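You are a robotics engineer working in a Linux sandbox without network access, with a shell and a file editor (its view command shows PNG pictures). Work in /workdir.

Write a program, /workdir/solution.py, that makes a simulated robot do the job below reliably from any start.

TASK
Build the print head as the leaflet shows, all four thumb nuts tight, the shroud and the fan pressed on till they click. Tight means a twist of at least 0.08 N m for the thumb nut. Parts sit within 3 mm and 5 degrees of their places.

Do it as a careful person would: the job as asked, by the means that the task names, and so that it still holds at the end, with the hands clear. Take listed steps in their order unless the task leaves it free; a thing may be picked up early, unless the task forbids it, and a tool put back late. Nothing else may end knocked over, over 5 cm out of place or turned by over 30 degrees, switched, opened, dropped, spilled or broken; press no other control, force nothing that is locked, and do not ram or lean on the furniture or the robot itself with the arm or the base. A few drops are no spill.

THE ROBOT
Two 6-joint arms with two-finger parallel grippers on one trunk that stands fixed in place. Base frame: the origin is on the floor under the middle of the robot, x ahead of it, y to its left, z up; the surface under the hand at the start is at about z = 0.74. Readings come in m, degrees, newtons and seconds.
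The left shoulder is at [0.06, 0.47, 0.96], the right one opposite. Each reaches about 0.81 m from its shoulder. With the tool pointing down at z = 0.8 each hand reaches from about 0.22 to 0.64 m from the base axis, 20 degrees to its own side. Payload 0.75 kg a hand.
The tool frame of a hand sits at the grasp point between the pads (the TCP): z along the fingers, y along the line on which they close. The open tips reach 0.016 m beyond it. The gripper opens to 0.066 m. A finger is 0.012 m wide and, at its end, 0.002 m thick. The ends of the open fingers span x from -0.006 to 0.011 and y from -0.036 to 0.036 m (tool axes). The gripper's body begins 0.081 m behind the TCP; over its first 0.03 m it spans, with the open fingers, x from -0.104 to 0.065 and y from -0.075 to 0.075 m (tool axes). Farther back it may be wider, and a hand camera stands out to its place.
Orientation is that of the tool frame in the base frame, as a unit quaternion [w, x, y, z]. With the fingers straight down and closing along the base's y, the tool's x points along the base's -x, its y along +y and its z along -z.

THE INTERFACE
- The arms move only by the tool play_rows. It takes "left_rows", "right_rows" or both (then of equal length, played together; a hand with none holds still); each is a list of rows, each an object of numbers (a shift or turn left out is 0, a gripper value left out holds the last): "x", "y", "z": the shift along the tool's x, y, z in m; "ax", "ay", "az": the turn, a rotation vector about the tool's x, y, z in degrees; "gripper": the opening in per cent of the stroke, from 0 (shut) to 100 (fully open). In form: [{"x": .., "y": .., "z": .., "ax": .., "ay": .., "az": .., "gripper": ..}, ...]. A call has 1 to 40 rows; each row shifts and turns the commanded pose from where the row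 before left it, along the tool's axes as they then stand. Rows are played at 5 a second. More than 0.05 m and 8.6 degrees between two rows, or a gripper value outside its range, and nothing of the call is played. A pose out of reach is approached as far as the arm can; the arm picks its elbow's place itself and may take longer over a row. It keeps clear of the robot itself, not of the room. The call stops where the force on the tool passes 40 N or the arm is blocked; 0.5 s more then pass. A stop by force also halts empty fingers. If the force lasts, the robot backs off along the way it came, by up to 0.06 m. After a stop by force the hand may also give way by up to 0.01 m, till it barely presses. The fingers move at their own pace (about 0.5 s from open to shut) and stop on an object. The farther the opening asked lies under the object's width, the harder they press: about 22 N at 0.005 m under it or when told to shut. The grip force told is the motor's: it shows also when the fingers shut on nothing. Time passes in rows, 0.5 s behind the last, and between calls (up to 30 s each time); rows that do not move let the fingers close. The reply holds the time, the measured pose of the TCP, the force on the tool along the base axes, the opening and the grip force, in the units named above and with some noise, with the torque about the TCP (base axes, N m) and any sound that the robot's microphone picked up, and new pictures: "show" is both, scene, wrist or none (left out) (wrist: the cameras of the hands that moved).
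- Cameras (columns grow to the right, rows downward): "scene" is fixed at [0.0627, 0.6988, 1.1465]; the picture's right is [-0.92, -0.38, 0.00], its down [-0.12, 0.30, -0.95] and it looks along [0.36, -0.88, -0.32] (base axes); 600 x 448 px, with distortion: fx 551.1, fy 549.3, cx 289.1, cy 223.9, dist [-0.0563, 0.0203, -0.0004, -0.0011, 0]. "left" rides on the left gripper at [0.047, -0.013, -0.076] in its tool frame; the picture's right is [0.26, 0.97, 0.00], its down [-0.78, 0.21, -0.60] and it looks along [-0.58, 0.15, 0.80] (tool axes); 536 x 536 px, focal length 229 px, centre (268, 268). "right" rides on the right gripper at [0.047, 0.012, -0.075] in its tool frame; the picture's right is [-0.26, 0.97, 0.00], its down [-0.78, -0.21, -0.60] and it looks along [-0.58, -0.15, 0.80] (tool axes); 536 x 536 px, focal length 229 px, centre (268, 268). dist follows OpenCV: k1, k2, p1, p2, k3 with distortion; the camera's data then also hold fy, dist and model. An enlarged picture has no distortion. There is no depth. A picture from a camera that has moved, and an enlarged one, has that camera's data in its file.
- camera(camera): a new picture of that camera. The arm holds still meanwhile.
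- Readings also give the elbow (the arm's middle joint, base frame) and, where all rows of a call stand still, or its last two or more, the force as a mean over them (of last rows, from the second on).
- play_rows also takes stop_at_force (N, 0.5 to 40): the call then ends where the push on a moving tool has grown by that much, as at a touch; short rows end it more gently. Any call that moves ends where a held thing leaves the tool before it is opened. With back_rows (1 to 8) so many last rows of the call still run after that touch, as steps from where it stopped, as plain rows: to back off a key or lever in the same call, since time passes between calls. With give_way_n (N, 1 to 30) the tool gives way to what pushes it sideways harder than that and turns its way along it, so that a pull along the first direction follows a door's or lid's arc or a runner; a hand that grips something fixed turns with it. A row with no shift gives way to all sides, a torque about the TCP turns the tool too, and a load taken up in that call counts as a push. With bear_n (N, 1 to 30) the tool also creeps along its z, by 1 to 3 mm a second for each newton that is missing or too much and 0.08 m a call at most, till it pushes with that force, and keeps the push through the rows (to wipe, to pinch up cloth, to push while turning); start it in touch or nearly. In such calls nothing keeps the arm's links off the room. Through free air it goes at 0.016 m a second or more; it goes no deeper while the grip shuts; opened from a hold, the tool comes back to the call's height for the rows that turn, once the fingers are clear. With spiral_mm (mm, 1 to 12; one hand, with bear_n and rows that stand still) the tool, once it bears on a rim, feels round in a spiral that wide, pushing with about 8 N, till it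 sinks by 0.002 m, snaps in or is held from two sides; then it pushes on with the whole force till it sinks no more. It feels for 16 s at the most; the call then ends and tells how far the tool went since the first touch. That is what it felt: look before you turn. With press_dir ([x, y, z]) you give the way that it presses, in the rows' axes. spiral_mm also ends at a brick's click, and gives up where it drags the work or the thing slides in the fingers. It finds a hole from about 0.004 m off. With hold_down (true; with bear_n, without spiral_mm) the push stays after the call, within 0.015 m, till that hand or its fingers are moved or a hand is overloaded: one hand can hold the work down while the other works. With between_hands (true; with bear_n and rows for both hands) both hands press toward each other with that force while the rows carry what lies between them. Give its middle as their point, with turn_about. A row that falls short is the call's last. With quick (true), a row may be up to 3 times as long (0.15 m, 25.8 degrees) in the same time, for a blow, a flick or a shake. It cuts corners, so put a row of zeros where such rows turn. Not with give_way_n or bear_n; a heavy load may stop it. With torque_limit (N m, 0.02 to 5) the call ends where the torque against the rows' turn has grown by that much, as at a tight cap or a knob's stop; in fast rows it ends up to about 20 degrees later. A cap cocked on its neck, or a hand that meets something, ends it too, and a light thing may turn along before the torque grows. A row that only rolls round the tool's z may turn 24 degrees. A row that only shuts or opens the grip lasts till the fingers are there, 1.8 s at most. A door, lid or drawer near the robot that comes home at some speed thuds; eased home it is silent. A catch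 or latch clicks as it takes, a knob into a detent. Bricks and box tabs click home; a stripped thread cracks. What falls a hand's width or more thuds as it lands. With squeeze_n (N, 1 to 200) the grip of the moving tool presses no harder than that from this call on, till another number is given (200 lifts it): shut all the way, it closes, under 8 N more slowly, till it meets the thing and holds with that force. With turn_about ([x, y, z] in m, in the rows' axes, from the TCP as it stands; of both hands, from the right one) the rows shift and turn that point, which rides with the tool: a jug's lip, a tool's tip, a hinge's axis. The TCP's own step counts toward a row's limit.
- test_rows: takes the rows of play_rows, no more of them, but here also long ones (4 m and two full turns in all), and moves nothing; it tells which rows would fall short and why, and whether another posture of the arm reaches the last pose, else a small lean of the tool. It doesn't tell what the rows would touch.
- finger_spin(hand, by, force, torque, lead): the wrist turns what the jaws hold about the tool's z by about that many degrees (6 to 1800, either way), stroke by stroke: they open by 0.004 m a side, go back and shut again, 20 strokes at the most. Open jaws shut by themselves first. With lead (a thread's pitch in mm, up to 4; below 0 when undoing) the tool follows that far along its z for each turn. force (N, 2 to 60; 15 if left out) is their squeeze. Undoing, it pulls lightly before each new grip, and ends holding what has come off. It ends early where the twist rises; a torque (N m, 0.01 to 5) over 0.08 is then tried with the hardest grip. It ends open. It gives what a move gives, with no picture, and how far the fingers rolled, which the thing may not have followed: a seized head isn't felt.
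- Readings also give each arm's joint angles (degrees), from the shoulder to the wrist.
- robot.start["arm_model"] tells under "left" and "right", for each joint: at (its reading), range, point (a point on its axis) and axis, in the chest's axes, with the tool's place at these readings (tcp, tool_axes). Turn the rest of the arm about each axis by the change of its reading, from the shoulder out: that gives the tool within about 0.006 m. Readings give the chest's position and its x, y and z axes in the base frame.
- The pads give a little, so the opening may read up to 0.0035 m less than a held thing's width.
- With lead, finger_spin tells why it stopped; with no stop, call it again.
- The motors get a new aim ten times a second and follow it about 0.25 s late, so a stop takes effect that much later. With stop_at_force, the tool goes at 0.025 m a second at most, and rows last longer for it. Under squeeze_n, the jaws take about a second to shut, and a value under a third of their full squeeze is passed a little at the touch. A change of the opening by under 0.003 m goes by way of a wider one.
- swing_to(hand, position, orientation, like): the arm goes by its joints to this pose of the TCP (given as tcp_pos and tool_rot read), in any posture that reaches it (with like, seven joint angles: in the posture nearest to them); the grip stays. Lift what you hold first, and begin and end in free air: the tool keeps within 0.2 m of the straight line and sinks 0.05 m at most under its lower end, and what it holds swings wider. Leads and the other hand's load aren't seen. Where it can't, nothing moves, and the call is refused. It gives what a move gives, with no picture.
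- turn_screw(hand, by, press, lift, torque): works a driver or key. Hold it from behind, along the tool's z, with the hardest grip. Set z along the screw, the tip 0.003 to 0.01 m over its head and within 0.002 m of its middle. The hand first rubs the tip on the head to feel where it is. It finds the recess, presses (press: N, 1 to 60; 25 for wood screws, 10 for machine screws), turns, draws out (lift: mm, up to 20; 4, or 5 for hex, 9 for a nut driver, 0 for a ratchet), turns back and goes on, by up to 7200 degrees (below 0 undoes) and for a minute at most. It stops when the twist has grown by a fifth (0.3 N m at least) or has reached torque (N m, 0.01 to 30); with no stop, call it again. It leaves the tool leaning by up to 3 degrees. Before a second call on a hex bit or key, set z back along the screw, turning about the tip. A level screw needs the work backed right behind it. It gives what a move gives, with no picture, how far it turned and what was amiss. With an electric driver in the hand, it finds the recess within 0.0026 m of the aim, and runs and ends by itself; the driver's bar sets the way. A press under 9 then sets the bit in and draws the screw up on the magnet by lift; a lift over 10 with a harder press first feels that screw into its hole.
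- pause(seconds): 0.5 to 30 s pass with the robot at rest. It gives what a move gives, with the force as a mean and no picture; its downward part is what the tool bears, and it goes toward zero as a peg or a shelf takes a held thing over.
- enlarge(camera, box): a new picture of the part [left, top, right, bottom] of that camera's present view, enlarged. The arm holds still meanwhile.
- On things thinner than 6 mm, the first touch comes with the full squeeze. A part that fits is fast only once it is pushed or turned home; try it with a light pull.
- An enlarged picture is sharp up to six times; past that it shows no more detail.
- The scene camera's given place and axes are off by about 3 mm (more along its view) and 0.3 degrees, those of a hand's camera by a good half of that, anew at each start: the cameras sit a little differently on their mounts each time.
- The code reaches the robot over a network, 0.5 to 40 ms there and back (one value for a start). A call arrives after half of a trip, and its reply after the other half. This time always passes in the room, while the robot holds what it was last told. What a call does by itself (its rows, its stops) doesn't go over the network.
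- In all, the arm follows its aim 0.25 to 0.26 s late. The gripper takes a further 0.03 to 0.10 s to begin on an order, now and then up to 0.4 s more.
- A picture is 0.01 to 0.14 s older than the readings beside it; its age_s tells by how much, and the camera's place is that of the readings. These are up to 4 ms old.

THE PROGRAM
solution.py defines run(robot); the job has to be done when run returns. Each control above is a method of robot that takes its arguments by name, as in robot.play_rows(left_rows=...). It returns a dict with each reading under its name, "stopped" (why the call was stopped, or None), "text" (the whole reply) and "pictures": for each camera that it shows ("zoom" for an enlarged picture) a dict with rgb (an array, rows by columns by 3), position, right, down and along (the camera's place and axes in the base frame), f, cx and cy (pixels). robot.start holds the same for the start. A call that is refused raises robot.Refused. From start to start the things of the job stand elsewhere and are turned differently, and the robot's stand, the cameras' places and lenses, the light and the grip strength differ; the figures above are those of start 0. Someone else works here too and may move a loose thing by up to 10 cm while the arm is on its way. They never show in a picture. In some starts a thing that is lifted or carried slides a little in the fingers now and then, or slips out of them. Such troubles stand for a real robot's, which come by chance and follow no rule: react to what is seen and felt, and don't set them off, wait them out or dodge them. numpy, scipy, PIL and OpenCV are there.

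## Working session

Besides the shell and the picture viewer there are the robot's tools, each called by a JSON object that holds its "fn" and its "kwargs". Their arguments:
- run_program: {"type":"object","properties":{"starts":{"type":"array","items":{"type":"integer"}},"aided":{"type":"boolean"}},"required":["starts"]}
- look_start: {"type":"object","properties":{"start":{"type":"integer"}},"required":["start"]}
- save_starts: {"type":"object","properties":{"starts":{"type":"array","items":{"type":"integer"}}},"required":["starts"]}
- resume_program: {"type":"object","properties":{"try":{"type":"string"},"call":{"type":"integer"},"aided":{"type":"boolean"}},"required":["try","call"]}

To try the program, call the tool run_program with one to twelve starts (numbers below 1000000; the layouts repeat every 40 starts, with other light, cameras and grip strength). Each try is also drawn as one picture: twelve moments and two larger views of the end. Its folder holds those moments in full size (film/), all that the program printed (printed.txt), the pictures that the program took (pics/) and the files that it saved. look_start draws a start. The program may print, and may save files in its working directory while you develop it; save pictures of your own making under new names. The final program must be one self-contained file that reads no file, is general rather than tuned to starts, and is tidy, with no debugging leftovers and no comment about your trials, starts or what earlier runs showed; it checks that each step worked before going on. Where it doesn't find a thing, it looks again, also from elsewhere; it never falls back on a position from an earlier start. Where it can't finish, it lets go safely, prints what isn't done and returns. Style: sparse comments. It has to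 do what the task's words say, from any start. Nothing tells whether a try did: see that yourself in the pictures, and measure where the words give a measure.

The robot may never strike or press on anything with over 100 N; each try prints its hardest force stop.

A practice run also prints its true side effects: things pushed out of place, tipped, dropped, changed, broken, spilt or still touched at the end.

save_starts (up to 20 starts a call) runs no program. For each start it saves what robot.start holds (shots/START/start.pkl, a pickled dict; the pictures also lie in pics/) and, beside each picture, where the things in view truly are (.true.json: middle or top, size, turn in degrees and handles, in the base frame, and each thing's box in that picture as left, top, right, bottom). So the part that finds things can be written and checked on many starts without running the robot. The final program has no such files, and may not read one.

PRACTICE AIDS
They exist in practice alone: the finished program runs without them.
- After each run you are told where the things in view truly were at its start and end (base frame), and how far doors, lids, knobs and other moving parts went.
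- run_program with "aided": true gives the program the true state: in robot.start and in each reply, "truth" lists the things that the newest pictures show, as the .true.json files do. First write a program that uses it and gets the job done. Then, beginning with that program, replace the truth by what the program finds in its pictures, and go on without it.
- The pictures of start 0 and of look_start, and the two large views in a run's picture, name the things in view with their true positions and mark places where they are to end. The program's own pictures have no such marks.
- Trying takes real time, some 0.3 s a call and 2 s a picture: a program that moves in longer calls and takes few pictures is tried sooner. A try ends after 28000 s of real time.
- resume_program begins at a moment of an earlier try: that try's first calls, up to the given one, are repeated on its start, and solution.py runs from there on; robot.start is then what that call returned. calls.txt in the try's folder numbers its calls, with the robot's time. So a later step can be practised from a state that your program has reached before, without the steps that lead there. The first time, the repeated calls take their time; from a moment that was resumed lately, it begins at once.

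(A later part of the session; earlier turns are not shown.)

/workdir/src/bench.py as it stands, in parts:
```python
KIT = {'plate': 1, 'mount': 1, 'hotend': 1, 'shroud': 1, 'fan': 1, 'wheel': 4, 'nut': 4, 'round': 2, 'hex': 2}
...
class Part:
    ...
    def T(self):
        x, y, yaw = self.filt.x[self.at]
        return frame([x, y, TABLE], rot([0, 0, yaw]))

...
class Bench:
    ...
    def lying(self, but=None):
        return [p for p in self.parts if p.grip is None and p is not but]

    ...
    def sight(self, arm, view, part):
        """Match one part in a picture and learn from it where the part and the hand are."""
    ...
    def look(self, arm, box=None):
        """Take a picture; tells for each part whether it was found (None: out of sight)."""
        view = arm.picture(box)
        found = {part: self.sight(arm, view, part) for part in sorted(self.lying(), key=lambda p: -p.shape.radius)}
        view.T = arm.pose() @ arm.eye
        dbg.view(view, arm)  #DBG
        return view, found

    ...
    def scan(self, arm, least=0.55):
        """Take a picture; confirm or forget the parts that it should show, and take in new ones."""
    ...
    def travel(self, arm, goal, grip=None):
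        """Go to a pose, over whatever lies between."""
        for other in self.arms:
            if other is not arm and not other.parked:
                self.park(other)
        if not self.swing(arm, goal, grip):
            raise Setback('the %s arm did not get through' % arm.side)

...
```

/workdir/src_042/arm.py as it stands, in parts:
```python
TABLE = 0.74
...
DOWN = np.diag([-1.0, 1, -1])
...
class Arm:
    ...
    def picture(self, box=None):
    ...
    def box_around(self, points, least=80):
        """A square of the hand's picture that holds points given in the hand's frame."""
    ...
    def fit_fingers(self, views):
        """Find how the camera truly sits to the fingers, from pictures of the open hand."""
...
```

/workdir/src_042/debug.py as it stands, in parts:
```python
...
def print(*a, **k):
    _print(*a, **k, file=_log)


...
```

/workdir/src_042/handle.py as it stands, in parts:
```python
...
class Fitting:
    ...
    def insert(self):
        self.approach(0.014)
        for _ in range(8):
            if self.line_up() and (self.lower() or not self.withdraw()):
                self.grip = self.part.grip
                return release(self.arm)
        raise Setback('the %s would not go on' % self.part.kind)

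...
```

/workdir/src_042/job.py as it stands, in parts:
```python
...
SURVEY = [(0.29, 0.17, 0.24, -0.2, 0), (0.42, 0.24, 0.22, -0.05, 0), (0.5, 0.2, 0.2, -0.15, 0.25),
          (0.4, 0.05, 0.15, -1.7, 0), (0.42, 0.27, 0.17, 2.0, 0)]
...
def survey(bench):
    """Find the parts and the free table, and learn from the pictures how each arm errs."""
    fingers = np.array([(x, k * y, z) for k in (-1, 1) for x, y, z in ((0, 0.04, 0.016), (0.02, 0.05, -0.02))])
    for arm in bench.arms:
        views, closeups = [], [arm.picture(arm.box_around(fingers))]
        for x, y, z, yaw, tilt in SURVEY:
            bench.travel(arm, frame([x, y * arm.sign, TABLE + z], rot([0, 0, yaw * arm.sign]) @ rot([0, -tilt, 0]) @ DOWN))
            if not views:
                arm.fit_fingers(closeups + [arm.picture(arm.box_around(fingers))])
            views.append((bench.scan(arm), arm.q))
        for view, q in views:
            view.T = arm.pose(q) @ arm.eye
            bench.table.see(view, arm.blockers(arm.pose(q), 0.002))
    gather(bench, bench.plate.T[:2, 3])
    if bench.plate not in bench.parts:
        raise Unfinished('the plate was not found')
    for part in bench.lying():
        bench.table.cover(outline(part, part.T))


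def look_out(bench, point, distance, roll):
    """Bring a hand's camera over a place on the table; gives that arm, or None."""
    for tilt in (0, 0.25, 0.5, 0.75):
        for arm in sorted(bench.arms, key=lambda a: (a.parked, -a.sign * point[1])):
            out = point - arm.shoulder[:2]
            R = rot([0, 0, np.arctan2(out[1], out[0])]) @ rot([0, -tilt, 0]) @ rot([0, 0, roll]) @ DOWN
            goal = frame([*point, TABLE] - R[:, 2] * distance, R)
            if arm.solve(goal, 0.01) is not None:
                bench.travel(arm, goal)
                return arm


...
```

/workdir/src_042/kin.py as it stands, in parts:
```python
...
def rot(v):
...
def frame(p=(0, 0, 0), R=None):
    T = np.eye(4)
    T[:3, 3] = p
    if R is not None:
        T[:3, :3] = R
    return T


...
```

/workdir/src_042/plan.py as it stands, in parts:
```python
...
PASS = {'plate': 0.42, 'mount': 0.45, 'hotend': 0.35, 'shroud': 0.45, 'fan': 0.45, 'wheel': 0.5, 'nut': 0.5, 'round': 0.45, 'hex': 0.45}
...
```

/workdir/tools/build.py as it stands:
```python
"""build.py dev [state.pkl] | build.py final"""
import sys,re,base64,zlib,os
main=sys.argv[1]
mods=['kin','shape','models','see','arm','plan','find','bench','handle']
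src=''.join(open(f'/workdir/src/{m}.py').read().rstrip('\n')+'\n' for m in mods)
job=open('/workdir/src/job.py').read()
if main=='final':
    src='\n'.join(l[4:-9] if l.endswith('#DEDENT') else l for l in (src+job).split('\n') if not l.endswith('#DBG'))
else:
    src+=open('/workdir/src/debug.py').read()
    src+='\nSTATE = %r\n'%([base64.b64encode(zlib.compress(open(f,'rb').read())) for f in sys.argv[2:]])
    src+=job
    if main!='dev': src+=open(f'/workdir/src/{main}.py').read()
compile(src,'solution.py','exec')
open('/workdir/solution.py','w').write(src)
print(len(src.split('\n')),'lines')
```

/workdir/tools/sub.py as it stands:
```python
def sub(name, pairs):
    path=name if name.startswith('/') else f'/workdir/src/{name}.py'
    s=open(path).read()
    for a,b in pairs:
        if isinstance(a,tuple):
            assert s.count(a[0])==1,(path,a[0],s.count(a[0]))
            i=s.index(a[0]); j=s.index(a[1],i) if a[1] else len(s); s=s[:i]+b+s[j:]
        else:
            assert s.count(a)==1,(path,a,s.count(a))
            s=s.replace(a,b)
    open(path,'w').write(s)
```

```bash
cd /workdir; cat > /tmp/p1.py <<'EOF'
import sys; sys.path.insert(0,'tools')
from sub import sub
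sub('job',[
("""        views, closeups = [], [arm.picture(arm.box_around(fingers))]
        for x, y, z, yaw, tilt in SURVEY:
            bench.travel(arm, frame([x, y * arm.sign, TABLE + z], rot([0, 0, yaw * arm.sign]) @ rot([0, -tilt, 0]) @ DOWN))
            if not views:
                arm.fit_fingers(closeups + [arm.picture(arm.box_around(fingers))])
            views.append((bench.scan(arm), arm.q))
""","""        poses = [frame([x, y * arm.sign, TABLE + z], rot([0, 0, yaw * arm.sign]) @ rot([0, -tilt, 0]) @ DOWN)
                 for x, y, z, yaw, tilt in SURVEY]
        views, closeup = [], arm.picture(arm.box_around(fingers))
        bench.travel(arm, poses[0])
        arm.fit_fingers([closeup, arm.picture(arm.box_around(fingers))])
        take_bearings(bench, arm)
        for pose in poses:
            bench.travel(arm, pose)
            views.append((bench.scan(arm), arm.q))
"""),
("""def look_out(bench, point, distance, roll):
    \"\"\"Bring a hand's camera over a place on the table; gives that arm, or None.\"\"\"
    for tilt in (0, 0.25, 0.5, 0.75):
        for arm in sorted(bench.arms, key=lambda a: (a.parked, -a.sign * point[1])):
""","""def take_bearings(bench, arm):
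    \"\"\"Look-alikes mislead a hand whose place is still vague, so it first looks at a known part that has none.\"\"\"
    single = [p for p in bench.lying() if KIT[p.kind] == 1 and p.score > PASS[p.kind] + 0.15]
    for part in sorted(single, key=lambda p: np.linalg.norm(p.T[:2, 3] - [0.4, 0.1 * arm.sign]) - 2 * p.shape.radius):
        if look_out(bench, part.T[:2, 3], 0.17, 0, [arm]) and bench.sight(arm, arm.picture(), part):
            bench.look(arm)
            return


def look_out(bench, point, distance, roll, arms=None):
    \"\"\"Bring a hand's camera over a place on the table; gives that arm, or None.\"\"\"
    for tilt in (0, 0.25, 0.5, 0.75):
        for arm in arms or sorted(bench.arms, key=lambda a: (a.parked, -a.sign * point[1])):
"""),
])
EOF
python3 /tmp/p1.py; sed -n 200,349p src/arm.py; cat src/find.py; python3 tools/build.py t11
```

```text
        return True

    def follow(self, path, grip=None, still=2, **kw):
        """Go through joint readings, one to a row; each joint is led by its dead band."""
        slack, last, aims = self.aim - self.q, self.q, []
        before = self.q, self.torques, self.aim  #DBG
        for q in path:
            going = np.abs(q - last) > np.radians(0.03)
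            slack = np.where(going, np.where(q > last, *self.dead_band(q)[::-1]), slack)
            last = np.where(going, q, last)
            aims.append(last + slack)
        rows = self.rows(aims)
        if grip is not None:
            rows[0].update(opening(grip))
        done = self.send(rows + [{}] * still, aims[-1], **kw)
        dbg.move(self, before, path, [before[2]] + aims, still, 0)  #DBG
        return done

    def lean(self, force, then=()):
        """Bear straight down on what the hand touches, or with no force take the weight off it; more rows may follow."""
        torques = -self.chain.jacobian(self.q)[1][2] * force
        torques[1] += bool(force) * 1.15 * self.dead_band(self.q)[1, 1] / self.GIVE[1]
        aim = self.q + self.lag(torques)
        return self.send(self.rows([aim]) + list(then), aim)

    def bear(self, force):
        """Lean on what the hand touches till the press is there."""
        self.lean(force)
        for _ in range(4):
            missing = force - self.press
            if abs(missing) < 1.5 + force / 20:
                break
            aim = self.aim - 0.35 * self.GIVE * self.chain.jacobian(self.q)[1][2] * missing
            self.send(self.rows([aim]), aim)
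        print('    bear', force, 'press %.1f' % self.press, self.force)  #DBG

    def line(self, goal, step):
        """Joint readings along a straight line to a true pose."""
        start, path = self.pose(), [self.q]
        e = gap(goal, start)
        n = int(max(np.linalg.norm(e[:3]) / step, np.linalg.norm(e[3:]) / 0.12)) + 1
        for t in np.arange(1, n + 1) / n:
            q = self.solve(frame(start[:3, 3] + e[:3] * t, rot(e[3:] * t) @ start[:3, :3]), near=path[-1])
            path += [] if q is None else [q]
        return path[1:]

    def move(self, goal, step=0.015, **kw):
        path = self.line(goal, step)
        return bool(path) and self.follow(path, **kw)

    def miss(self, goal, point):
        now = self.pose()
        return np.r_[apply(goal, point) - apply(now, point), gap(goal, now)[3:]]

    def nudge(self, goal, point):
        """A small level correction, made with the joints that have little friction."""
        T, J = self.chain.jacobian(self.q)
        J[:3] += np.cross(J[3:].T, T[:3, :3] @ point).T
        w, free = np.r_[5000, 5000, 0, 100, 100, 300], [0, 3, 4, 5]
        A = np.vstack([J[:, free] * w[:, None], np.diag([300, 100, 100, 60])])
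        q = self.q.copy()
        q[free] += np.linalg.lstsq(A, np.r_[self.miss(goal, point) * w, np.zeros(4)], rcond=None)[0]
        return self.follow([q])

    def settle(self, goal, point, across=0.0007, height=0.0015, lean=0.025, tries=8):
        for left in range(tries, -1, -1):
            e = self.miss(goal, point)
            print('    settle', (e * MM).round(2))  #DBG
            level = abs(e[2]) < height and np.abs(e[3:]).max() < lean
            if level and np.hypot(*e[:2]) < across:
                return True
            if left:
                self.nudge(goal, point) if level and np.hypot(*e[:2]) < 0.003 else self.move(goal)
        return False

    @property
    def twist(self):
        """The clockwise torque of the last joint, its own friction included."""
        return self.torques[5] * self.chain.clockwise

    @property
    def wound(self):
        return self.q[5] * self.chain.clockwise

    def roll(self, turn, step=23.9, before=(), after=(), **kw):
        """Turn the last joint alone, clockwise."""
        n = int(abs(np.degrees(turn)) / step) + 1
        rows = [*before, *[{'az': np.degrees(turn) / n}] * n, *after]
        return self.send(rows, self.aim + np.eye(6)[5] * turn * self.chain.clockwise, **kw)

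    def jaws(self, width, **kw):
        return self.play([opening(width)], **kw)

    def picture(self, box=None):
        if box is None:
            pic = self.robot.camera(camera=self.side)['pictures'][self.side]
        else:
            pic = self.robot.enlarge(camera=self.side, box=[int(v) for v in box])['pictures']['zoom']
        e = gap(self.chain.fk(self.q), self.chain.fk(self.q_seen))
        keep = np.exp(-np.linalg.norm(e[:3]) / 0.15 - np.linalg.norm(e[3:]) / 2 - 0.01)
        self.filt.fade(self.local, keep, self.LOCAL)
        self.q_seen = self.q
        view = View(pic, self.pose() @ self.eye, self.wood)
        if self.wood is None and box is None:
            self.wood = view.wood
        return view

    def box_around(self, points, least=80):
        """A square of the hand's picture that holds points given in the hand's frame."""
        c = apply(inv(self.eye), points)
        f, centre, size = self.lens
        uv = c[:, :2] / c[:, 2:] * f + centre
        half = min(max(least / 2, np.ptp(uv, axis=0).max() / 2 + 10), size.min() / 2)
        mid = np.clip((uv.min(0) + uv.max(0)) / 2, half, size - half)
        return np.r_[mid - half, mid + half]

    def box_at(self, point, radius):
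        return self.box_around(apply(inv(self.pose()), point + radius * np.vstack([np.eye(3), -np.eye(3)])), 90)

    def blockers(self, T=None, margin=0.001):
        T = self.pose() if T is None else T
        out = [(shape, F, margin) for shape, F in hand_parts(T, self.width)]
        if self.held:
            out.append((self.held.shape, T @ self.held.grip, 0.0015))
        return out

    def fit_fingers(self, views):
        """Find how the camera truly sits to the fingers, from pictures of the open hand."""
        tips = Shape.joined(hand_parts(np.eye(4), STROKE))
        tips.weight = tips.weight * (tips.pts[:, 2] > -0.025)
        ray, middle, starts = TIP - self.eye[:3, 3], UP * 0.005, []

        def fit(view, T):
            body = Body(tips, np.eye(4), spread([0.003] * 3 + [0.001] * 3))
            body.T = T
            return refine(view, body)

        for view in views:
            view.T = self.eye
            for along in np.arange(-0.0075, 0.008, 0.0025):
                T = frame(ray / np.linalg.norm(ray) * along)
                uv, c = view.project(apply(T, middle))
                for _, _, shift in search(view, tips, [T], int(0.1 * view.f), (), 1.5):
                    starts.append(fit(view, frame(view.ray(uv + shift) * c[2] + self.eye[:3, 3] - middle)).T)
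        fits = max(([fit(view, T) for view in views] for T in starts), key=lambda bodies: sum(b.score for b in bodies))
        best = max(b.score for b in fits)
        error = np.median([gap(b.T, np.eye(4)) for b in fits if b.score > best - 0.1], axis=0)
        print('fingers', self.side, [round(b.score, 2) for b in fits], (np.array([b.T[:3, 3] for b in fits]) * 1000).round(1).tolist())  #DBG
        self.eye = inv(frame(error[:3], rot(error[3:]))) @ self.eye



# Radius of a part's spot on the table, and how much wider the bare ring round it is.
SIZES = [(0.042, 1.75, ('plate', 'mount')), (0.019, 2.0, ('shroud', 'fan', 'hotend')),
         (0.0095, 1.8, ('wheel', 'nut')), (0.0055, 1.9, ('round', 'hex'))]
# Least and greatest brightness, red to green and blue to green, relative to the wood.
TONES = {
    'dark': ((0, 0.8, 0.9), (0.9, 1.08, 1.55)), 'grey': ((0.4, 0.78, 1.05), (9, 1.03, 1.55)),
    'light': ((0.9, 0.78, 1.05), (9, 1.03, 1.55)), 'brass': ((0, 0.85, 0), (9, 1.45, 0.85)),
    'red': ((0, 1.3, 0.8), (9, 9, 1.4)), 'orange': ((0, 1.17, 0.5), (9, 1.8, 1.1)),
    'blue': ((0, 0, 1.55), (9, 0.7, 9)), 'teal': ((0, 0, 0.95), (9, 0.74, 1.5)),
}


def share(view, points, name):
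    """The share of these points that have a colour."""
    r, g, b = (view.sample(view.norm, view.project(points)[0][None])[0] + 0.03).T
    tone = np.c_[g, r / g, b / g]
    return ((tone > TONES[name][0]) & (tone < TONES[name][1])).all(1).mean()


def coloured(view, body):
    """The share of a fitted body's sample points that have the colour they should."""
    shares = []
    for name, points in body.shape.colours:
        points = apply(body.T, np.array(points) / 1000)
        points = points[view.open_to(points, [(body.shape, body.T, -0.0003), *body.blockers])]
        if len(points) > 1:
            shares.append(share(view, points, name))
    return np.mean(shares) if shares else 0


def on_paper(view, body):
    """Whether the ground round a body is bluer than the wood."""
    ring = apply(body.T, [(*p, 0) for p in circle(body.shape.radius + 0.005, sides=24)])
    uv = view.project(ring)[0][None]
    told = view.open_to(ring, [(body.shape, body.T, 0.001), *body.blockers]) & (view.sample(view.rgb, uv)[0, :, 0] < 245)
    r, _, b = (view.sample(view.norm, uv)[0, told] + 0.03).T
    return told.sum() > 5 and np.median(b / r) > 1.12


def brassy(view, body):
    """A hex spacer looks like a round one while its top glares."""
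    return share(view, apply(body.T, np.array(body.shape.colours[0][1]) / 1000), 'brass') > 0.5


def foreign(view):
    """Where a picture shows something other than wood, be that in shade or overexposed."""
    r, g, b = np.moveaxis(view.norm + 0.03, -1, 0)
    g = np.where(view.rgb[..., 1] > 240, np.maximum(g, b), g)
    r = np.where(view.rgb[..., 0] > 240, np.maximum(r, g), r)
    tone = np.log(np.dstack([g, r / g, b / g]))
    bare = ((g > 0.36) & (np.abs(tone[..., 1]) < 0.11) & (np.abs(tone[..., 2]) < 0.16)).astype(np.float32)
    weight = cv2.GaussianBlur(bare, (0, 0), 9) + 1e-3
    local = cv2.GaussianBlur(tone * bare[..., None], (0, 0), 9) / weight[..., None]
    odd = (np.linalg.norm((tone - local) / [0.45, 0.09, 0.13], axis=2) > 1) | (weight < 0.15)
    return cv2.morphologyEx(odd.astype(np.uint8), cv2.MORPH_CLOSE, np.ones((3, 3), np.uint8))


class Table:
    """A map of the table top, seen from above."""

    CELL, LOW = 0.002, np.array([0.1, -0.56])

    def __init__(self):
        self.votes = np.zeros((340, 560), np.float32)
        self.covered = np.zeros(self.votes.shape, np.uint8)
        self.depth = None

    @property
    def points(self):
        cells = np.moveaxis(np.indices(self.votes.shape), 0, -1)
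        return np.dstack([self.LOW + cells * self.CELL, np.full(self.votes.shape, TABLE + 0.003)])

    def cells(self, points):
        return np.clip(np.round((points[:, :2] - self.LOW) / self.CELL).astype(np.int32), 0, np.array(self.votes.shape, np.int32) - 1)

    def flatten(self, view, blockers):
        """Which cells a picture shows, and which of them aren't bare."""
        points = self.points
        coarse = points[1::3, 1::3]
        seen = view.open_to(coarse.reshape(-1, 3), blockers).reshape(coarse.shape[:2]) & view.steep(coarse)
        seen = (cv2.resize(seen.astype(np.float32), self.votes.shape[::-1]) > 0.9).astype(np.float32)
        return seen, seen * view.sample(foreign(view).astype(np.float32), view.project(points)[0])

    def spots(self, view, blockers, least):
        """Pixels where something of a part's size stands out, with the kinds of that size and colour; large ones first."""
        seen, odd = self.flatten(view, blockers)
        points, out = self.points, []
        for radius, wider, kinds in SIZES:
            k = radius / self.CELL
            n = int(k * wider + 2)
            d = np.hypot(*np.mgrid[-n:n + 1, -n:n + 1])
            (inside, a), (around, b) = ([cv2.filter2D(m, -1, (zone / zone.sum()).astype(np.float32)) for m in (odd, seen)]
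                                        for zone in (d <= k, np.abs(d - k * wider) < 1.5))
            score = (inside / (a + 1e-3) - around / (b + 1e-3)) * (a > 0.8) * (b > 0.5)
            disc = np.c_[np.argwhere(d <= k) - n, np.zeros((d <= k).sum())] * self.CELL
            while score.max() > least:
                i, j = np.unravel_index(score.argmax(), score.shape)
                fitting = [kind for kind in kinds if share(view, points[i, j] + disc, SHAPES[kind].colours[0][0]) > 0.08]
                out.append((view.project(points[i, j])[0], fitting))
                cv2.circle(score, (int(j), int(i)), int(1.5 * k) + 1, 0, -1)
        return out

    def see(self, view, blockers):
        seen, odd = self.flatten(view, blockers)
        self.votes += seen - 2 * odd
        self.depth = None

    def cover(self, hull):
        cv2.fillConvexPoly(self.covered, self.cells(hull)[:, ::-1].copy(), 1)
        self.depth = None

    def margin(self, points):
        """How far points lie inside the part of the table that is free of strange things."""
        if self.depth is None:
            free = (self.votes > 0).astype(np.uint8) | cv2.dilate(self.covered, np.ones((13, 13), np.uint8))
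            free = cv2.medianBlur(free, 3)
            free &= cv2.dilate(cv2.fillConvexPoly(np.zeros_like(free), cv2.convexHull(cv2.findNonZero(self.covered)), 1),
                               cv2.getStructuringElement(cv2.MORPH_ELLIPSE, (61, 61)))
            inside, outside = (cv2.distanceTransform(m, cv2.DIST_L2, 5) for m in (free, 1 - free))
            self.depth = (inside - outside) * self.CELL
        return self.depth[tuple(self.cells(points).T)]

    def holds(self, hull, margin):
        rim = np.vstack([hull + (np.roll(hull, 1, 0) - hull) * t for t in np.arange(0, 1, 0.2)])
        return self.margin(rim).min() >= margin
2346 lines
```

{"fn": "run_program", "kwargs": {"starts": [134,136], "aided": true}}

```text
start 134: the program ran to its end; ended at 51 s after 62 calls; force stops 0; side effects: none; picture: runs/043_start134/film.png
truly, at the start (base frame, m): carriage plate middle [0.506, 0.054, 0.76], turned 118.0 degrees; round spacer middle [0.576, 0.175, 0.744], turned -35.0 degrees; carriage wheel middle [0.472, -0.094, 0.745], turned 30.0 degrees; round spacer middle [0.381, 0.219, 0.744], turned 2.0 degrees; carriage wheel middle [0.337, 0.183, 0.745], turned -147.0 degrees; hex spacer middle [0.266, 0.287, 0.744], turned 8.0 degrees; carriage wheel middle [0.407, 0.096, 0.745], turned 106.0 degrees; hex spacer middle [0.267, 0.34, 0.744], turned -3.0 degrees; carriage wheel middle [0.319, 0.135, 0.745], turned 152.0 degrees; hot end mount middle [0.547, 0.329, 0.753], turned -139.0 degrees; hot end middle [0.404, 0.366, 0.751], turned -173.0 degrees; thumb nut middle [0.623, 0.02, 0.745], turned 144.0 degrees; thumb nut middle [0.322, -0.076, 0.745], turned -29.0 degrees; thumb nut middle [0.275, 0.169, 0.745], turned -118.0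 degrees; thumb nut middle [0.527, 0.158, 0.745], turned 13.0 degrees; fan shroud middle [0.619, -0.153, 0.755], turned 13.0 degrees
truly, at the end (base frame, m): carriage plate middle [0.506, 0.054, 0.76], turned 118.0 degrees; round spacer middle [0.576, 0.175, 0.744], turned -35.0 degrees; round spacer middle [0.381, 0.219, 0.744], turned 2.0 degrees; carriage wheel middle [0.337, 0.183, 0.745], turned -147.0 degrees; hex spacer middle [0.266, 0.287, 0.744], turned 8.0 degrees; carriage wheel middle [0.407, 0.096, 0.745], turned 106.0 degrees; hex spacer middle [0.267, 0.34, 0.744], turned -3.0 degrees; carriage wheel middle [0.319, 0.135, 0.745], turned 152.0 degrees; hot end mount middle [0.547, 0.329, 0.753], turned -139.0 degrees; hot end middle [0.404, 0.366, 0.751], turned -173.0 degrees; thumb nut middle [0.623, 0.02, 0.745], turned 144.0 degrees; thumb nut middle [0.322, -0.076, 0.745], turned -29.0 degrees; thumb nut middle [0.275, 0.169, 0.745], turned -118.0 degrees; thumb nut middle [0.527, 0.158, 0.745], turned 13.0 degrees; fan shroud middle [0.619, -0.153, 0.755], turned 13.0 degrees; hot end fan middle [0.476, -0.283, 0.745], turned 136.0 degrees

start 136: the program ran to its end; ended at 54 s after 82 calls; force stops 0; side effects: none; picture: runs/043_start136/film.png
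truly, at the start (base frame, m): carriage plate middle [0.526, 0.098, 0.76], turned -93.0 degrees; round spacer middle [0.42, 0.096, 0.744], turned -34.0 degrees; carriage wheel middle [0.366, -0.115, 0.745], turned 113.0 degrees; round spacer middle [0.583, 0.293, 0.744], turned 70.0 degrees; carriage wheel middle [0.656, -0.233, 0.745], turned -162.0 degrees; hex spacer middle [0.451, 0.022, 0.744], turned 62.0 degrees; carriage wheel middle [0.392, 0.023, 0.745], turned -178.0 degrees; hex spacer middle [0.296, 0.402, 0.744], turned -25.0 degrees; carriage wheel middle [0.323, 0.153, 0.745], turned 43.0 degrees; hot end mount middle [0.432, 0.312, 0.753], turned -27.0 degrees; hot end middle [0.529, -0.071, 0.751], turned -109.0 degrees; thumb nut middle [0.56, -0.02, 0.745], turned -101.0 degrees; thumb nut middle [0.642, -0.153, 0.745], turned 78.0 degrees; thumb nut middle [0.425, -0.026, 0.745], turned -119.0 degrees; thumb nut middle [0.403, 0.132, 0.745], turned -82.0 degrees; fan shroud middle [0.508, -0.291, 0.755], turned -13.0 degrees
truly, at the end (base frame, m): carriage plate middle [0.526, 0.098, 0.76], turned -93.0 degrees; round spacer middle [0.42, 0.096, 0.744], turned -34.0 degrees; carriage wheel middle [0.366, -0.115, 0.745], turned 113.0 degrees; round spacer middle [0.583, 0.293, 0.744], turned 70.0 degrees; carriage wheel middle [0.656, -0.233, 0.745], turned -162.0 degrees; hex spacer middle [0.451, 0.022, 0.744], turned 62.0 degrees; carriage wheel middle [0.392, 0.023, 0.745], turned -178.0 degrees; hex spacer middle [0.296, 0.402, 0.744], turned -25.0 degrees; carriage wheel middle [0.323, 0.153, 0.745], turned 43.0 degrees; hot end mount middle [0.432, 0.312, 0.753], turned -27.0 degrees; hot end middle [0.529, -0.071, 0.751], turned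 -109.0 degrees; thumb nut middle [0.56, -0.02, 0.745], turned -101.0 degrees; thumb nut middle [0.642, -0.153, 0.745], turned 78.0 degrees; thumb nut middle [0.425, -0.026, 0.745], turned -119.0 degrees; thumb nut middle [0.403, 0.132, 0.745], turned -82.0 degrees; fan shroud middle [0.508, -0.291, 0.755], turned -13.0 degrees
```

```bash
cd /workdir; for s in 134 136; do echo == $s; grep -A12 'fingers right' runs/043_start$s/log.txt | cut -c1-260; grep -E 'forget|PART|MISSING|gather' runs/043_start$s/log.txt; done; cat src/plan.py
```

```text
== 134
fingers right [np.float64(0.89), np.float64(0.85)] [[-0.0, 0.7, 4.0], [-0.1, 0.7, 4.2]]
     facing plate 68
   pic 31 (call 46, 35 s) nut 0.90/69 s0 [0.1, 0.4, 0.1]; plate 0.49/76 s1 [2.1, -4.6, -3.9]; wheel 0.75/87 s11 [-15.6, -10.8, -5.2]; wheel 0.73/102 s10 [-1.4, 5.6, -3.4]; !wheel 0.88/102 s38 [-7.1, -0.8, -16.6] +1/2
   spot pic  [196. -84.] ['fan']
   pic 32 (call 49, 35 s) fan 0.20/183 c0.50 s0 +0/0
   spot pic  [ 646. -146.] ['shroud']
   pic 33 (call 50, 35 s) shroud 0.82/251 c1.00 s22 +0/0
  found shroud [ 622.74 -147.04] 14 0.82 1.00
   spot pic  [ 665. -333.] ['fan']
   pic 34 (call 51, 35 s) fan 0.40/153 c0.47 s1 +0/0
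   spot pic  [693. -66.] ['fan']
   pic 35 (call 52, 35 s) fan 0.31/220 c0.50 s0 +0/0
   spot pic  [ 722. -230.] ['fan']
PART plate True [507.  54.] 118 95
PART mount True [544. 331.] -138 64
PART hotend True [400. 366.] -172 0
PART nut True [273. 166.] 0 0
PART wheel True [335. 180.] 0 0
PART wheel True [407.  95.] 0 0
PART wheel True [319. 132.] 0 0
PART nut True [526. 159.] 0 0
PART nut True [325. -79.] 0 0
PART nut True [624.  22.] 0 0
PART round True [380. 217.] 0 0
PART round True [576. 176.] 0 0
PART hex True [262. 284.] 10 0
PART hex True [263. 337.] 59 0
PART wheel True [475. -94.] 0 0
PART shroud True [ 624. -151.] 14 0
PART fan True [ 483. -284.] 47 0
MISSING []
== 136
fingers right [np.float64(0.82), np.float64(0.82)] [[1.9, 1.0, 0.3], [1.9, 1.0, 0.4]]
   pic 54 (call 69, 38 s) hotend 0.62/243 s1 [0.4, -4.0, -1.9]; plate 0.91/125 s4 [1.7, -0.8, -2.4]; hotend 0.62/243 s0 [-0.1, 0.0, 0.1]; fan 0.84/219 s3 [1.2, 0.5, 0.8]; wheel 0.91/102 s4 [-1.1, 0.6, 1.0] +5/5
   pic 55 (call 71, 40 s) hotend 0.67/215 s2 [2.7, -1.0, 3.5]; fan 0.80/207 s1 [1.1, 1.3, -1.8]; wheel 0.82/35 s2 [-1.4, 0.0, 0.7]; wheel 0.94/102 s3 [1.2, 1.9, -2.8]; nut 0.73/70 s0 [1.3, 0.4, -1.0] +0/0
   spot pic  [ 542. -294.] ['shroud']
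   pic 56 (call 72, 40 s) shroud 0.85/242 c1.00 s2 +0/0
  found shroud [ 513.83 -286.04] 168 0.85 1.00
   spot pic  [ 661. -224.] ['wheel']
   pic 57 (call 73, 40 s) wheel 0.94/96 c1.00 s0 +0/0
  found wheel [ 661.15 -224.  ] 0 0.94 1.00
   spot pic  [ 643. -144.] ['nut']
   pic 58 (call 74, 40 s) nut 0.96/70 c1.00 s0 +0/0
  found nut [ 645.42 -144.79] -0 0.96 1.00
   pic 59 (call 76, 42 s) plate 0.84/32 s1 [-0.1, -1.1, -1.5]; shroud 0.78/251 s1 [0.7, 0.5, -0.9]; wheel 0.90/102 s2 [-0.3, 1.3, -0.5]; wheel 0.95/16 s0 [-0.0, 0.2, 0.1]; wheel 0.85/102 s0 [2.8, 0.3, -2.7] +3/3
PART plate True [523. 106.] -92 113
PART fan True [626.  51.] 101 0
PART wheel True [319. 156.] 0 0
PART nut True [399. 137.] 0 0
PART wheel True [ 368. -112.] 0 0
PART round True [418. 100.] 0 0
PART round True [576. 301.] 0 0
PART hex True [286. 406.] 37 0
PART mount True [423. 318.] -26 62
PART nut True [424. -21.] 0 0
PART wheel True [390.  27.] 0 0
PART hex True [449.  28.] 4 0
PART hotend True [530. -65.] -108 0
PART nut True [560. -12.] 0 0
PART shroud True [ 514. -286.] 168 0
PART wheel True [ 661. -223.] 0 0
PART nut True [ 646. -144.] 0 0
MISSING []


PAD = np.array([0.0035, 0, 0.012])
TIPS = np.array([(x, 0, 0.016) for x in (-0.0013, 0.0085)])
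PASS = {'plate': 0.42, 'mount': 0.45, 'hotend': 0.35, 'shroud': 0.45, 'fan': 0.45, 'wheel': 0.5, 'nut': 0.5, 'round': 0.45, 'hex': 0.45}
ROUND = ('round', 'wheel', 'nut')
ANY = range(0, 360, 15)
# Nearer to the robot than this, an upright hand can't turn all the way round.
NEAREST = 0.265
# Where the fingers may close on each kind: place (mm), headings (degrees), width and height of the tips (mm).
GRIPS = {
    'round': [((0, 0), ANY, 12, 1.5)],
    'hex': [((0, 0), range(0, 360, 60), 12, 1.5)],
    'wheel': [((0, 0), ANY, 24, 2)],
    'nut': [((0, 0), ANY, 19.4, 3.5)],
    'mount': [((0, 4), (90, 270), 29.8, 10)],
    'hotend': [((0, 2), (90, 270), 22, 12)],
    'shroud': [((0, 0), range(0, 360, 90), 46, 19)],
    'fan': [((0, 0), range(0, 360, 90), 40, 2)],
    'plate': [(at, ANY, 5, DECK + 8) for at in POSTS],
}
# More of them, good enough to bring a far part nearer.
ROUGH_GRIPS = {
    'hex': [((0, 0), [a for a in ANY if a % 60], 12.6, 1.5)],
    'fan': [((0, 0), range(45, 360, 90), 54, 2.5)],
    'mount': [((x, y), (0, 180), 20, 2.5) for x in (-35, 35) for y in (-30, 30)],
}
TURNS = {'round': ANY, 'hex': ANY, 'wheel': ANY, 'nut': ANY, 'mount': [0], 'hotend': [0], 'shroud': [0, 180], 'fan': range(0, 360, 90)}
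STEEPEST = {'round': 20, 'hex': 20, 'wheel': 20, 'nut': 0, 'mount': 20, 'hotend': 20, 'shroud': 10, 'fan': 10}


class Grasp:
    """The hand's pose T on a part; with a sideways lean it comes at the pose onto, and the part rolls into line."""

    def __init__(self, kind, at, yaw, width, height, tilt, lean=0, rough=False):
        R = rot([0, 0, np.radians(yaw)]) @ rot([0, -np.radians(tilt), 0]) @ DOWN
        pad = R @ (PAD - [0.003 * (kind == 'nut' and not tilt), 0, 0])
        self.T = frame([at[0] / 1000 - pad[0], at[1] / 1000 - pad[1], height / 1000 - (TIPS @ R[2]).min()], R)
        pivot = frame(apply(self.T, PAD) * [1, 1, 0] + UP * height / 1000)
        self.onto = pivot @ frame(R=rot(np.cross(R[:, 1], UP) * np.radians(lean))) @ inv(pivot) @ self.T
        self.width, self.tilt, self.lean = width / 1000, tilt, lean
        self.opening = min(self.width + 0.018, STROKE)
        self.cost = (tilt / 15) ** 2 + 0.3 * (tilt != 0) + abs(lean) / 3 + 3 * rough


def grasps(kind, steepest, higher=0):
    tilts = [t for t in (0, 10, -10, 20, -20, 30, -30, 38, 44, 48) if abs(t) <= steepest]
    rough = ROUGH_GRIPS.get(kind, []) if steepest > 20 else []
    leans = (0, 12, -12, 24, -24) if kind == 'hotend' and steepest > 20 else (0,)
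    return [Grasp(kind, at, yaw, width, height + higher, tilt, lean, (at, yaws, width, height) in rough)
            for at, yaws, width, height in GRIPS[kind] + rough for yaw in yaws for tilt in tilts for lean in leans]


def handle_of(bench):
    """The kind and height (mm) of the topmost piece in the plate's middle by which it can be slid, if any."""
    found = [(kind, T[2, 3] * 1000) for shape, T in bench.pieces for kind in ('mount', 'hotend', 'shroud') if shape is SHAPES[kind]]
    return found[-1] if found else None


def grasps_on(bench, part, steepest):
    if part is not bench.plate or len(bench.pieces) == 1:
        return grasps(part.kind, steepest)
    kind, height = handle_of(bench) or ('plate', max(T[2, 3] for _, T in bench.pieces) * 1000 - DECK + 3)
    return grasps(kind, min(steepest, 20 if handle_of(bench) else 50), height)


def strain(arm, T):
    """A quick measure of how awkward poses are for an arm."""
    out = T[..., :3, 3] - T[..., :3, 2] * arm.chain.hand - arm.shoulder - arm.model()[1]
    length = np.linalg.norm(out, axis=-1)
    spare = arm.chain.stretch - length
    x, y = -T[..., 0, 0], -T[..., 1, 0]
    roll = np.arctan2(out[..., 0] * y - out[..., 1] * x, out[..., 0] * x + out[..., 1] * y)
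    return np.where((spare > 0.006) & (length > 0.27) & (body_gap(T) > 0), 0.04 / np.maximum(spare, 0.006) + 9 * (spare < 0.012) + 0.12 * roll ** 2, np.inf)


def workable(bench, arm, T, width, part, cache):
    """The added cost of a pose once reach and neighbours are checked; infinite where it won't do."""
    key = (arm.side, round(width, 4), *np.round(T[:3] + 1e-7, 4).ravel())
    if key not in cache:
        cache[key] = np.inf
        for margin, cost in ((0.006, 0), (0.0015, 9)):
            low, high = (arm.solve(shifted(T, UP * z), margin) for z in (0, 0.045))
            if low is not None and high is not None:
                room = bench.room(shifted(T, UP * 0.003), width, part)
                # With the wrist nearly straight, the forearm has to roll far.
                rolling = 2 * max(low[3] ** 2, high[3] ** 2) + 3 * abs(low[3] - high[3]) + 3 * (low[4] * high[4] < 0)
                if room > 0.002:
                    cache[key] = cost + rolling + 0.012 / room - 1
                break
    return cache[key]


def plan_move(bench, part, seats, steepest, cache, worth=None, limit=np.inf):
    """The best (cost, arm, grasp, seat) that takes a part to one of the seats; worth adds a cost by the hand's poses there."""
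    options, source, choices = [], part.T, grasps_on(bench, part, steepest)
    for arm in bench.arms:
        for grasp in choices:
            hand = source @ grasp.onto
            failed = sum(4 if np.trace(R.T @ hand[:3, :3]) > 2.7 else 1.5 for side, R in part.missed if side == arm.side)
            first = grasp.cost + strain(arm, hand) + 0.15 * arm.parked + failed
            if first < limit:
                ends = seats @ grasp.T
                costs = first + strain(arm, ends) + (worth(ends) if worth else 0)
                order = np.argsort(costs)[:np.sum(costs < limit)]
                options += [(costs[i], arm, grasp, seats[i]) for i in np.r_[order[:12], order[12::len(order) // 20 + 1]]]
    best = None
    for cost, arm, grasp, seat in sorted(options, key=lambda o: o[0]):
        if cost >= limit:
            break
        cost += workable(bench, arm, source @ grasp.onto, grasp.opening, part, cache)
        if cost < limit:
            cost += workable(bench, arm, seat @ grasp.T, grasp.width + 0.008, part, cache)
        if cost < limit and min(clearance(shape, F, part.shape, np.eye(4)) for shape, F in
                                hand_parts(grasp.onto, grasp.opening) + [(SHAPES['palm'], grasp.onto)]) > 0.002:
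            limit, best = cost, (cost, arm, grasp, seat)
    return best


def upright(arm, points, height):
    """The strain of a hand that points straight down over these places."""
    poses = np.tile(np.eye(4), (len(points), 1, 1))
    out = points[:, :2] - arm.shoulder[:2]
    poses[:, :2, 0], poses[:, 2, 2] = -out, -1
    poses[:, :2, 3], poses[:, 2, 3] = points[:, :2], TABLE + height
    return strain(arm, poses)


def outline(part, T):
    return cv2.convexHull(apply(T, part.shape.corners)[:, :2].astype(np.float32))[:, 0]


def apart(hull, points):
    """How far points lie outside a convex outline, at the least."""
    side = np.roll(hull, -1, 0) - hull
    normal = side[:, ::-1] * [1, -1] / (np.linalg.norm(side, axis=1)[:, None] + 1e-12)
    return (points @ normal.T - (normal * hull).sum(1)).max(1)


def between(a, b):
    return min(apart(a, b).min(), apart(b, a).min())


def reaching(bench, place):
    """The arms that can work upright at a place with ease."""
    at = place[None, :3, 3]
    return [arm for arm in bench.arms if at[0, 0] > NEAREST - 0.005 and upright(arm, at, at[0, 2] - TABLE + 0.06)[0] < 2.5]


def plate_places(bench):
    """Places for the plate where the hands reach its posts well, each with the parts in its way; best first."""
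    plate, places = bench.plate, []
    others, here = [(p, outline(p, p.T)) for p in bench.lying(plate)], outline(plate, plate.T)
    poses = [frame([x, y, TABLE]) @ turned(heading(plate.T) + a) for x in np.arange(0.28, 0.47, 0.01)
             for y in np.arange(-0.2, 0.201, 0.0125) for a in np.radians([0, -22, 22])]
    for T in [plate.T] + poses:
        points = apply(T, np.c_[np.vstack([POSTS, [0, 0]]), np.zeros(5)] / 1000)
        costs = np.array([upright(arm, points, 0.09) for arm in bench.arms])
        cost = costs.min(0).sum() + 0.5 * np.minimum(costs.max(0), 3).sum() + 1.5 * (not np.allclose(T, plate.T))
        hull = outline(plate, T)
        cost += 60 * max(NEAREST + 0.05 - points[:, 0].min(), 0)
        if cost < np.inf and points[:, 0].min() > NEAREST and bench.table.holds(hull, 0.012):
            gaps = [(p, between(hull, edge)) for p, edge in others]
            blocking = [p for p, d in gaps if d < 0.014]
            if handle_of(bench):
                cost += 10 * np.linalg.norm(T[:2, 3] - plate.T[:2, 3])
                hull = cv2.convexHull(np.vstack([hull, here]))[:, 0]
                blocking = [p for p, edge in others if p in blocking or between(hull, edge) < min(0.014, between(here, edge) - 0.002)]
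            cost += sum(0.7 + 20 * p.shape.radius for p in blocking) + sum(0.3 for _, d in gaps if 0.014 <= d < 0.03)
            places.append((cost, T, hull, blocking))
    return sorted(places, key=lambda o: o[0])


def free_places(bench, part, arms, keep_free=None):
    """Poses on the table, clear of the rest, where one of these arms reaches a part well, and the cost of each."""
    points = np.array([(x, y, TABLE) for x in np.arange(NEAREST, 0.6, 0.0125) for y in np.arange(-0.36, 0.361, 0.0125)])
    span = np.linalg.norm(part.shape.corners[:, :2], axis=1).max()
    hulls = [outline(p, p.T) for p in bench.lying(part)] + ([] if keep_free is None else [keep_free])
    free = np.min([apart(hull, points[:, :2]) for hull in hulls] + [bench.table.margin(points) + 0.006], axis=0) - span
    costs = np.min([upright(arm, points, 0.06) for arm in arms], axis=0) * 3 + 2 * np.linalg.norm(points - part.T[:3, 3], axis=1)
    cramped = np.min([np.linalg.norm((points - arm.shoulder)[:, :2], axis=1) for arm in bench.arms], axis=0) < 0.3
    costs = np.where((free > 0.016) & ~cramped, costs + 0.03 / np.clip(free, 0.01, 0.04), np.inf)
    turns = np.array([turned(heading(part.T) + a) for a in np.radians(range(0, 360, 20))])
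    keep = np.flatnonzero(costs < np.inf)
    return np.array([frame(points[i]) @ turns for i in keep]).reshape(-1, 4, 4), np.repeat(costs[keep], len(turns))


def plan_relay(bench, parts, arms, keep_free=None):
    """The best (part, plan) that lays one of these parts where one of these arms reaches it well, or None."""
    best = None
    for part in parts:
        seats, costs = free_places(bench, part, arms, keep_free)
        plan = plan_move(bench, part, seats, 50, {}, lambda _: costs, best[1][0] if best else np.inf)
        best = (part, plan) if plan else best
    return best


def plan_clearing(bench, parts):
    """The best (part, plan) that takes away something that keeps the hands from these parts, or None."""
    everything, bench.parts = bench.parts, parts + [bench.plate]
    move = plan_relay(bench, parts, bench.arms)
    bench.parts = everything
    others = [p for p in bench.lying(bench.plate) if p not in parts]
    if move:
        part, (_, _, grasp, _) = move
        hand = hand_parts(part.T @ grasp.onto, grasp.opening) + [(SHAPES['palm'], part.T @ grasp.onto)]
        points = np.vstack([apply(T, shape.pts) for shape, T in hand])
        low = cv2.convexHull(points[points[:, 2] < TABLE + 0.045, :2].astype(np.float32))[:, 0]
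        blocking = [p for p in others if min(clearance(shape, T, p.shape, p.T) for shape, T in hand) < 0.005]
        move = plan_relay(bench, blocking, bench.arms, low)
    beside = [p for p in bench.lying(bench.plate) if any(p is not o and between(outline(p, p.T), outline(o, o.T)) < 0.012 for o in parts)]
    return move or plan_relay(bench, beside, bench.arms)
```

```bash
cd /workdir; grep -E 'found (plate|mount|hotend)' runs/043_start134/log.txt; grep -c . runs/043_start134/calls.txt; sed -n 40,50p runs/043_start134/calls.txt | cut -c1-200; grep -n -E '^   pic (29|30|31)' runs/043_start134/log.txt | cut -c1-300
```

```text
  found plate [498.57  59.66] 115 0.46 1.00
  found mount [540.73 339.81] -138 0.85 1.00
  found hotend [391.54 375.3 ] -170 0.59 1.00
62
40 26.3 s enlarge
41 26.7 s enlarge
42 31.8 s play_rows
43 33.9 s play_rows
44 34.0 s enlarge
45 35.3 s play_rows
46 35.3 s camera
47 35.5 s enlarge
48 35.6 s enlarge
49 35.8 s enlarge
50 35.9 s enlarge
76:   pic 29 (call 37, 19 s) wheel 0.86/102 c1.00 s2 +0/0
79:   pic 30 (call 39, 26 s) mount 0.83/400 s3 [-2.7, 0.6, 1.3]; hotend 0.59/230 s3 [-1.1, -0.5, 0.7]; wheel 0.76/102 s0 [-0.1, 0.2, -0.6]; wheel 0.53/102 s0 [-0.5, -0.4, -1.2]; !nut 0.46/69 s0 [-0.5, -0.1, -0.6] +2/2
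82:   pic 31 (call 46, 35 s) nut 0.90/69 s0 [0.1, 0.4, 0.1]; plate 0.49/76 s1 [2.1, -4.6, -3.9]; wheel 0.75/87 s11 [-15.6, -10.8, -5.2]; wheel 0.73/102 s10 [-1.4, 5.6, -3.4]; !wheel 0.88/102 s38 [-7.1, -0.8, -16.6] +1/2
```

```bash
cd /workdir; cat > /tmp/p1.py <<'EOF'
import sys; sys.path.insert(0,'tools')
from sub import sub
sub('job',[
("if KIT[p.kind] == 1 and p.score > PASS[p.kind] + 0.15]","if KIT[p.kind] == 1 and p.sure]"),
("""            bench.look(arm)
            return


def look_out""","""            bench.look(arm)
            print('BEARINGS', part.kind)  #DBG
            return


def look_out"""),
])
EOF
python3 /tmp/p1.py; python3 tools/build.py t11
```

```text
2347 lines
```

{"fn": "run_program", "kwargs": {"starts": [134,123,127], "aided": true}}

```text
start 134: the program ran to its end; ended at 56 s after 61 calls; force stops 0; side effects: none; picture: runs/044_start134/film.png
truly, at the start (base frame, m): carriage plate middle [0.506, 0.054, 0.76], turned 118.0 degrees; round spacer middle [0.576, 0.175, 0.744], turned -35.0 degrees; carriage wheel middle [0.472, -0.094, 0.745], turned 30.0 degrees; round spacer middle [0.381, 0.219, 0.744], turned 2.0 degrees; carriage wheel middle [0.337, 0.183, 0.745], turned -147.0 degrees; hex spacer middle [0.266, 0.287, 0.744], turned 8.0 degrees; carriage wheel middle [0.407, 0.096, 0.745], turned 106.0 degrees; hex spacer middle [0.267, 0.34, 0.744], turned -3.0 degrees; carriage wheel middle [0.319, 0.135, 0.745], turned 152.0 degrees; hot end mount middle [0.547, 0.329, 0.753], turned -139.0 degrees; hot end middle [0.404, 0.366, 0.751], turned -173.0 degrees; thumb nut middle [0.623, 0.02, 0.745], turned 144.0 degrees; thumb nut middle [0.322, -0.076, 0.745], turned -29.0 degrees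; thumb nut middle [0.275, 0.169, 0.745], turned -118.0 degrees; thumb nut middle [0.527, 0.158, 0.745], turned 13.0 degrees; fan shroud middle [0.619, -0.153, 0.755], turned 13.0 degrees
truly, at the end (base frame, m): carriage plate middle [0.506, 0.054, 0.76], turned 118.0 degrees; round spacer middle [0.576, 0.175, 0.744], turned -35.0 degrees; carriage wheel middle [0.472, -0.094, 0.745], turned 30.0 degrees; round spacer middle [0.381, 0.219, 0.744], turned 2.0 degrees; carriage wheel middle [0.337, 0.183, 0.745], turned -147.0 degrees; hex spacer middle [0.266, 0.287, 0.744], turned 8.0 degrees; carriage wheel middle [0.407, 0.096, 0.745], turned 106.0 degrees; hex spacer middle [0.267, 0.34, 0.744], turned -3.0 degrees; carriage wheel middle [0.319, 0.135, 0.745], turned 152.0 degrees; hot end mount middle [0.547, 0.329, 0.753], turned -139.0 degrees; hot end middle [0.404, 0.366, 0.751], turned -173.0 degrees; thumb nut middle [0.623, 0.02, 0.745], turned 144.0 degrees; thumb nut middle [0.322, -0.076, 0.745], turned -29.0 degrees; thumb nut middle [0.275, 0.169, 0.745], turned -118.0 degrees; thumb nut middle [0.527, 0.158, 0.745], turned 13.0 degrees; fan shroud middle [0.619, -0.153, 0.755], turned 13.0 degrees

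start 123: the program ran to its end; ended at 60 s after 88 calls; force stops 0; side effects: none; picture: runs/044_start123/film.png
truly, at the start (base frame, m): carriage plate middle [0.551, 0.367, 0.76], turned -170.0 degrees; round spacer middle [0.336, 0.136, 0.744], turned 45.0 degrees; carriage wheel middle [0.422, 0.381, 0.745], turned -31.0 degrees; round spacer middle [0.422, 0.318, 0.744], turned 153.0 degrees; carriage wheel middle [0.37, 0.024, 0.745], turned -146.0 degrees; hex spacer middle [0.263, 0.185, 0.744], turned 70.0 degrees; carriage wheel middle [0.474, 0.118, 0.745], turned -105.0 degrees; hex spacer middle [0.435, 0.131, 0.744], turned 101.0 degrees; carriage wheel middle [0.284, 0.227, 0.745], turned -59.0 degrees; hot end mount middle [0.419, 0.227, 0.753], turned 11.0 degrees; hot end middle [0.276, 0.112, 0.751], turned -159.0 degrees; thumb nut middle [0.558, -0.189, 0.745], turned 19.0 degrees; thumb nut middle [0.475, -0.089, 0.745], turned -130.0 degrees; thumb nut middle [0.398, -0.04, 0.745], turned 1.0 degrees; thumb nut middle [0.372, -0.096, 0.745], turned 61.0 degrees; fan shroud middle [0.551, 0.083, 0.755], turned -143.0 degrees
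truly, at the end (base frame, m): carriage plate middle [0.551, 0.367, 0.76], turned -170.0 degrees; round spacer middle [0.336, 0.136, 0.744], turned 45.0 degrees; carriage wheel middle [0.422, 0.381, 0.745], turned -31.0 degrees; round spacer middle [0.422, 0.318, 0.744], turned 153.0 degrees; carriage wheel middle [0.37, 0.024, 0.745], turned -146.0 degrees; hex spacer middle [0.263, 0.185, 0.744], turned 70.0 degrees; carriage wheel middle [0.474, 0.118, 0.745], turned -105.0 degrees; hex spacer middle [0.435, 0.131, 0.744], turned 101.0 degrees; carriage wheel middle [0.284, 0.227, 0.745], turned -59.0 degrees; hot end mount middle [0.419, 0.227, 0.753], turned 11.0 degrees; hot end middle [0.276, 0.112, 0.751], turned -159.0 degrees; thumb nut middle [0.558, -0.189, 0.745], turned 19.0 degrees; thumb nut middle [0.475, -0.089, 0.745], turned -130.0 degrees; thumb nut middle [0.398, -0.04, 0.745], turned 1.0 degrees; thumb nut middle [0.372, -0.096, 0.745], turned 61.0 degrees; fan shroud middle [0.551, 0.083, 0.755], turned -143.0 degrees

start 127: the program ran to its end; ended at 58 s after 103 calls; force stops 0; side effects: none; picture: runs/044_start127/film.png
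truly, at the start (base frame, m): carriage plate middle [0.405, -0.001, 0.76], turned 151.0 degrees; round spacer middle [0.378, 0.213, 0.744], turned -54.0 degrees; carriage wheel middle [0.336, -0.364, 0.745], turned -21.0 degrees; round spacer middle [0.512, 0.041, 0.744], turned -106.0 degrees; carriage wheel middle [0.245, 0.02, 0.745], turned -17.0 degrees; hex spacer middle [0.304, -0.027, 0.744], turned -30.0 degrees; carriage wheel middle [0.368, -0.225, 0.745], turned 30.0 degrees; hex spacer middle [0.356, 0.13, 0.744], turned 71.0 degrees; carriage wheel middle [0.407, -0.116, 0.745], turned 55.0 degrees; hot end mount middle [0.543, 0.227, 0.753], turned -87.0 degrees; hot end middle [0.309, 0.209, 0.751], turned -147.0 degrees; thumb nut middle [0.544, 0.002, 0.745], turned -142.0 degrees; thumb nut middle [0.577, -0.197, 0.745], turned 14.0 degrees; thumb nut middle [0.267, -0.155, 0.745], turned -108.0 degrees; thumb nut middle [0.565, 0.043, 0.745], turned 104.0 degrees; fan shroud middle [0.477, -0.117, 0.755], turned 8.0 degrees
truly, at the end (base frame, m): carriage plate middle [0.405, -0.001, 0.76], turned 151.0 degrees; round spacer middle [0.378, 0.213, 0.744], turned -54.0 degrees; carriage wheel middle [0.336, -0.364, 0.745], turned -21.0 degrees; round spacer middle [0.512, 0.041, 0.744], turned -106.0 degrees; carriage wheel middle [0.245, 0.02, 0.745], turned -17.0 degrees; carriage wheel middle [0.368, -0.225, 0.745], turned 30.0 degrees; hex spacer middle [0.356, 0.13, 0.744], turned 71.0 degrees; carriage wheel middle [0.407, -0.116, 0.745], turned 55.0 degrees; hot end mount middle [0.543, 0.227, 0.753], turned -87.0 degrees; hot end middle [0.309, 0.209, 0.751], turned -147.0 degrees; thumb nut middle [0.544, 0.002, 0.745], turned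 -142.0 degrees; thumb nut middle [0.577, -0.197, 0.745], turned 14.0 degrees; thumb nut middle [0.267, -0.155, 0.745], turned -108.0 degrees; thumb nut middle [0.565, 0.043, 0.745], turned 104.0 degrees; fan shroud middle [0.477, -0.117, 0.755], turned 8.0 degrees; hot end fan middle [0.25, -0.277, 0.745], turned -45.0 degrees
```

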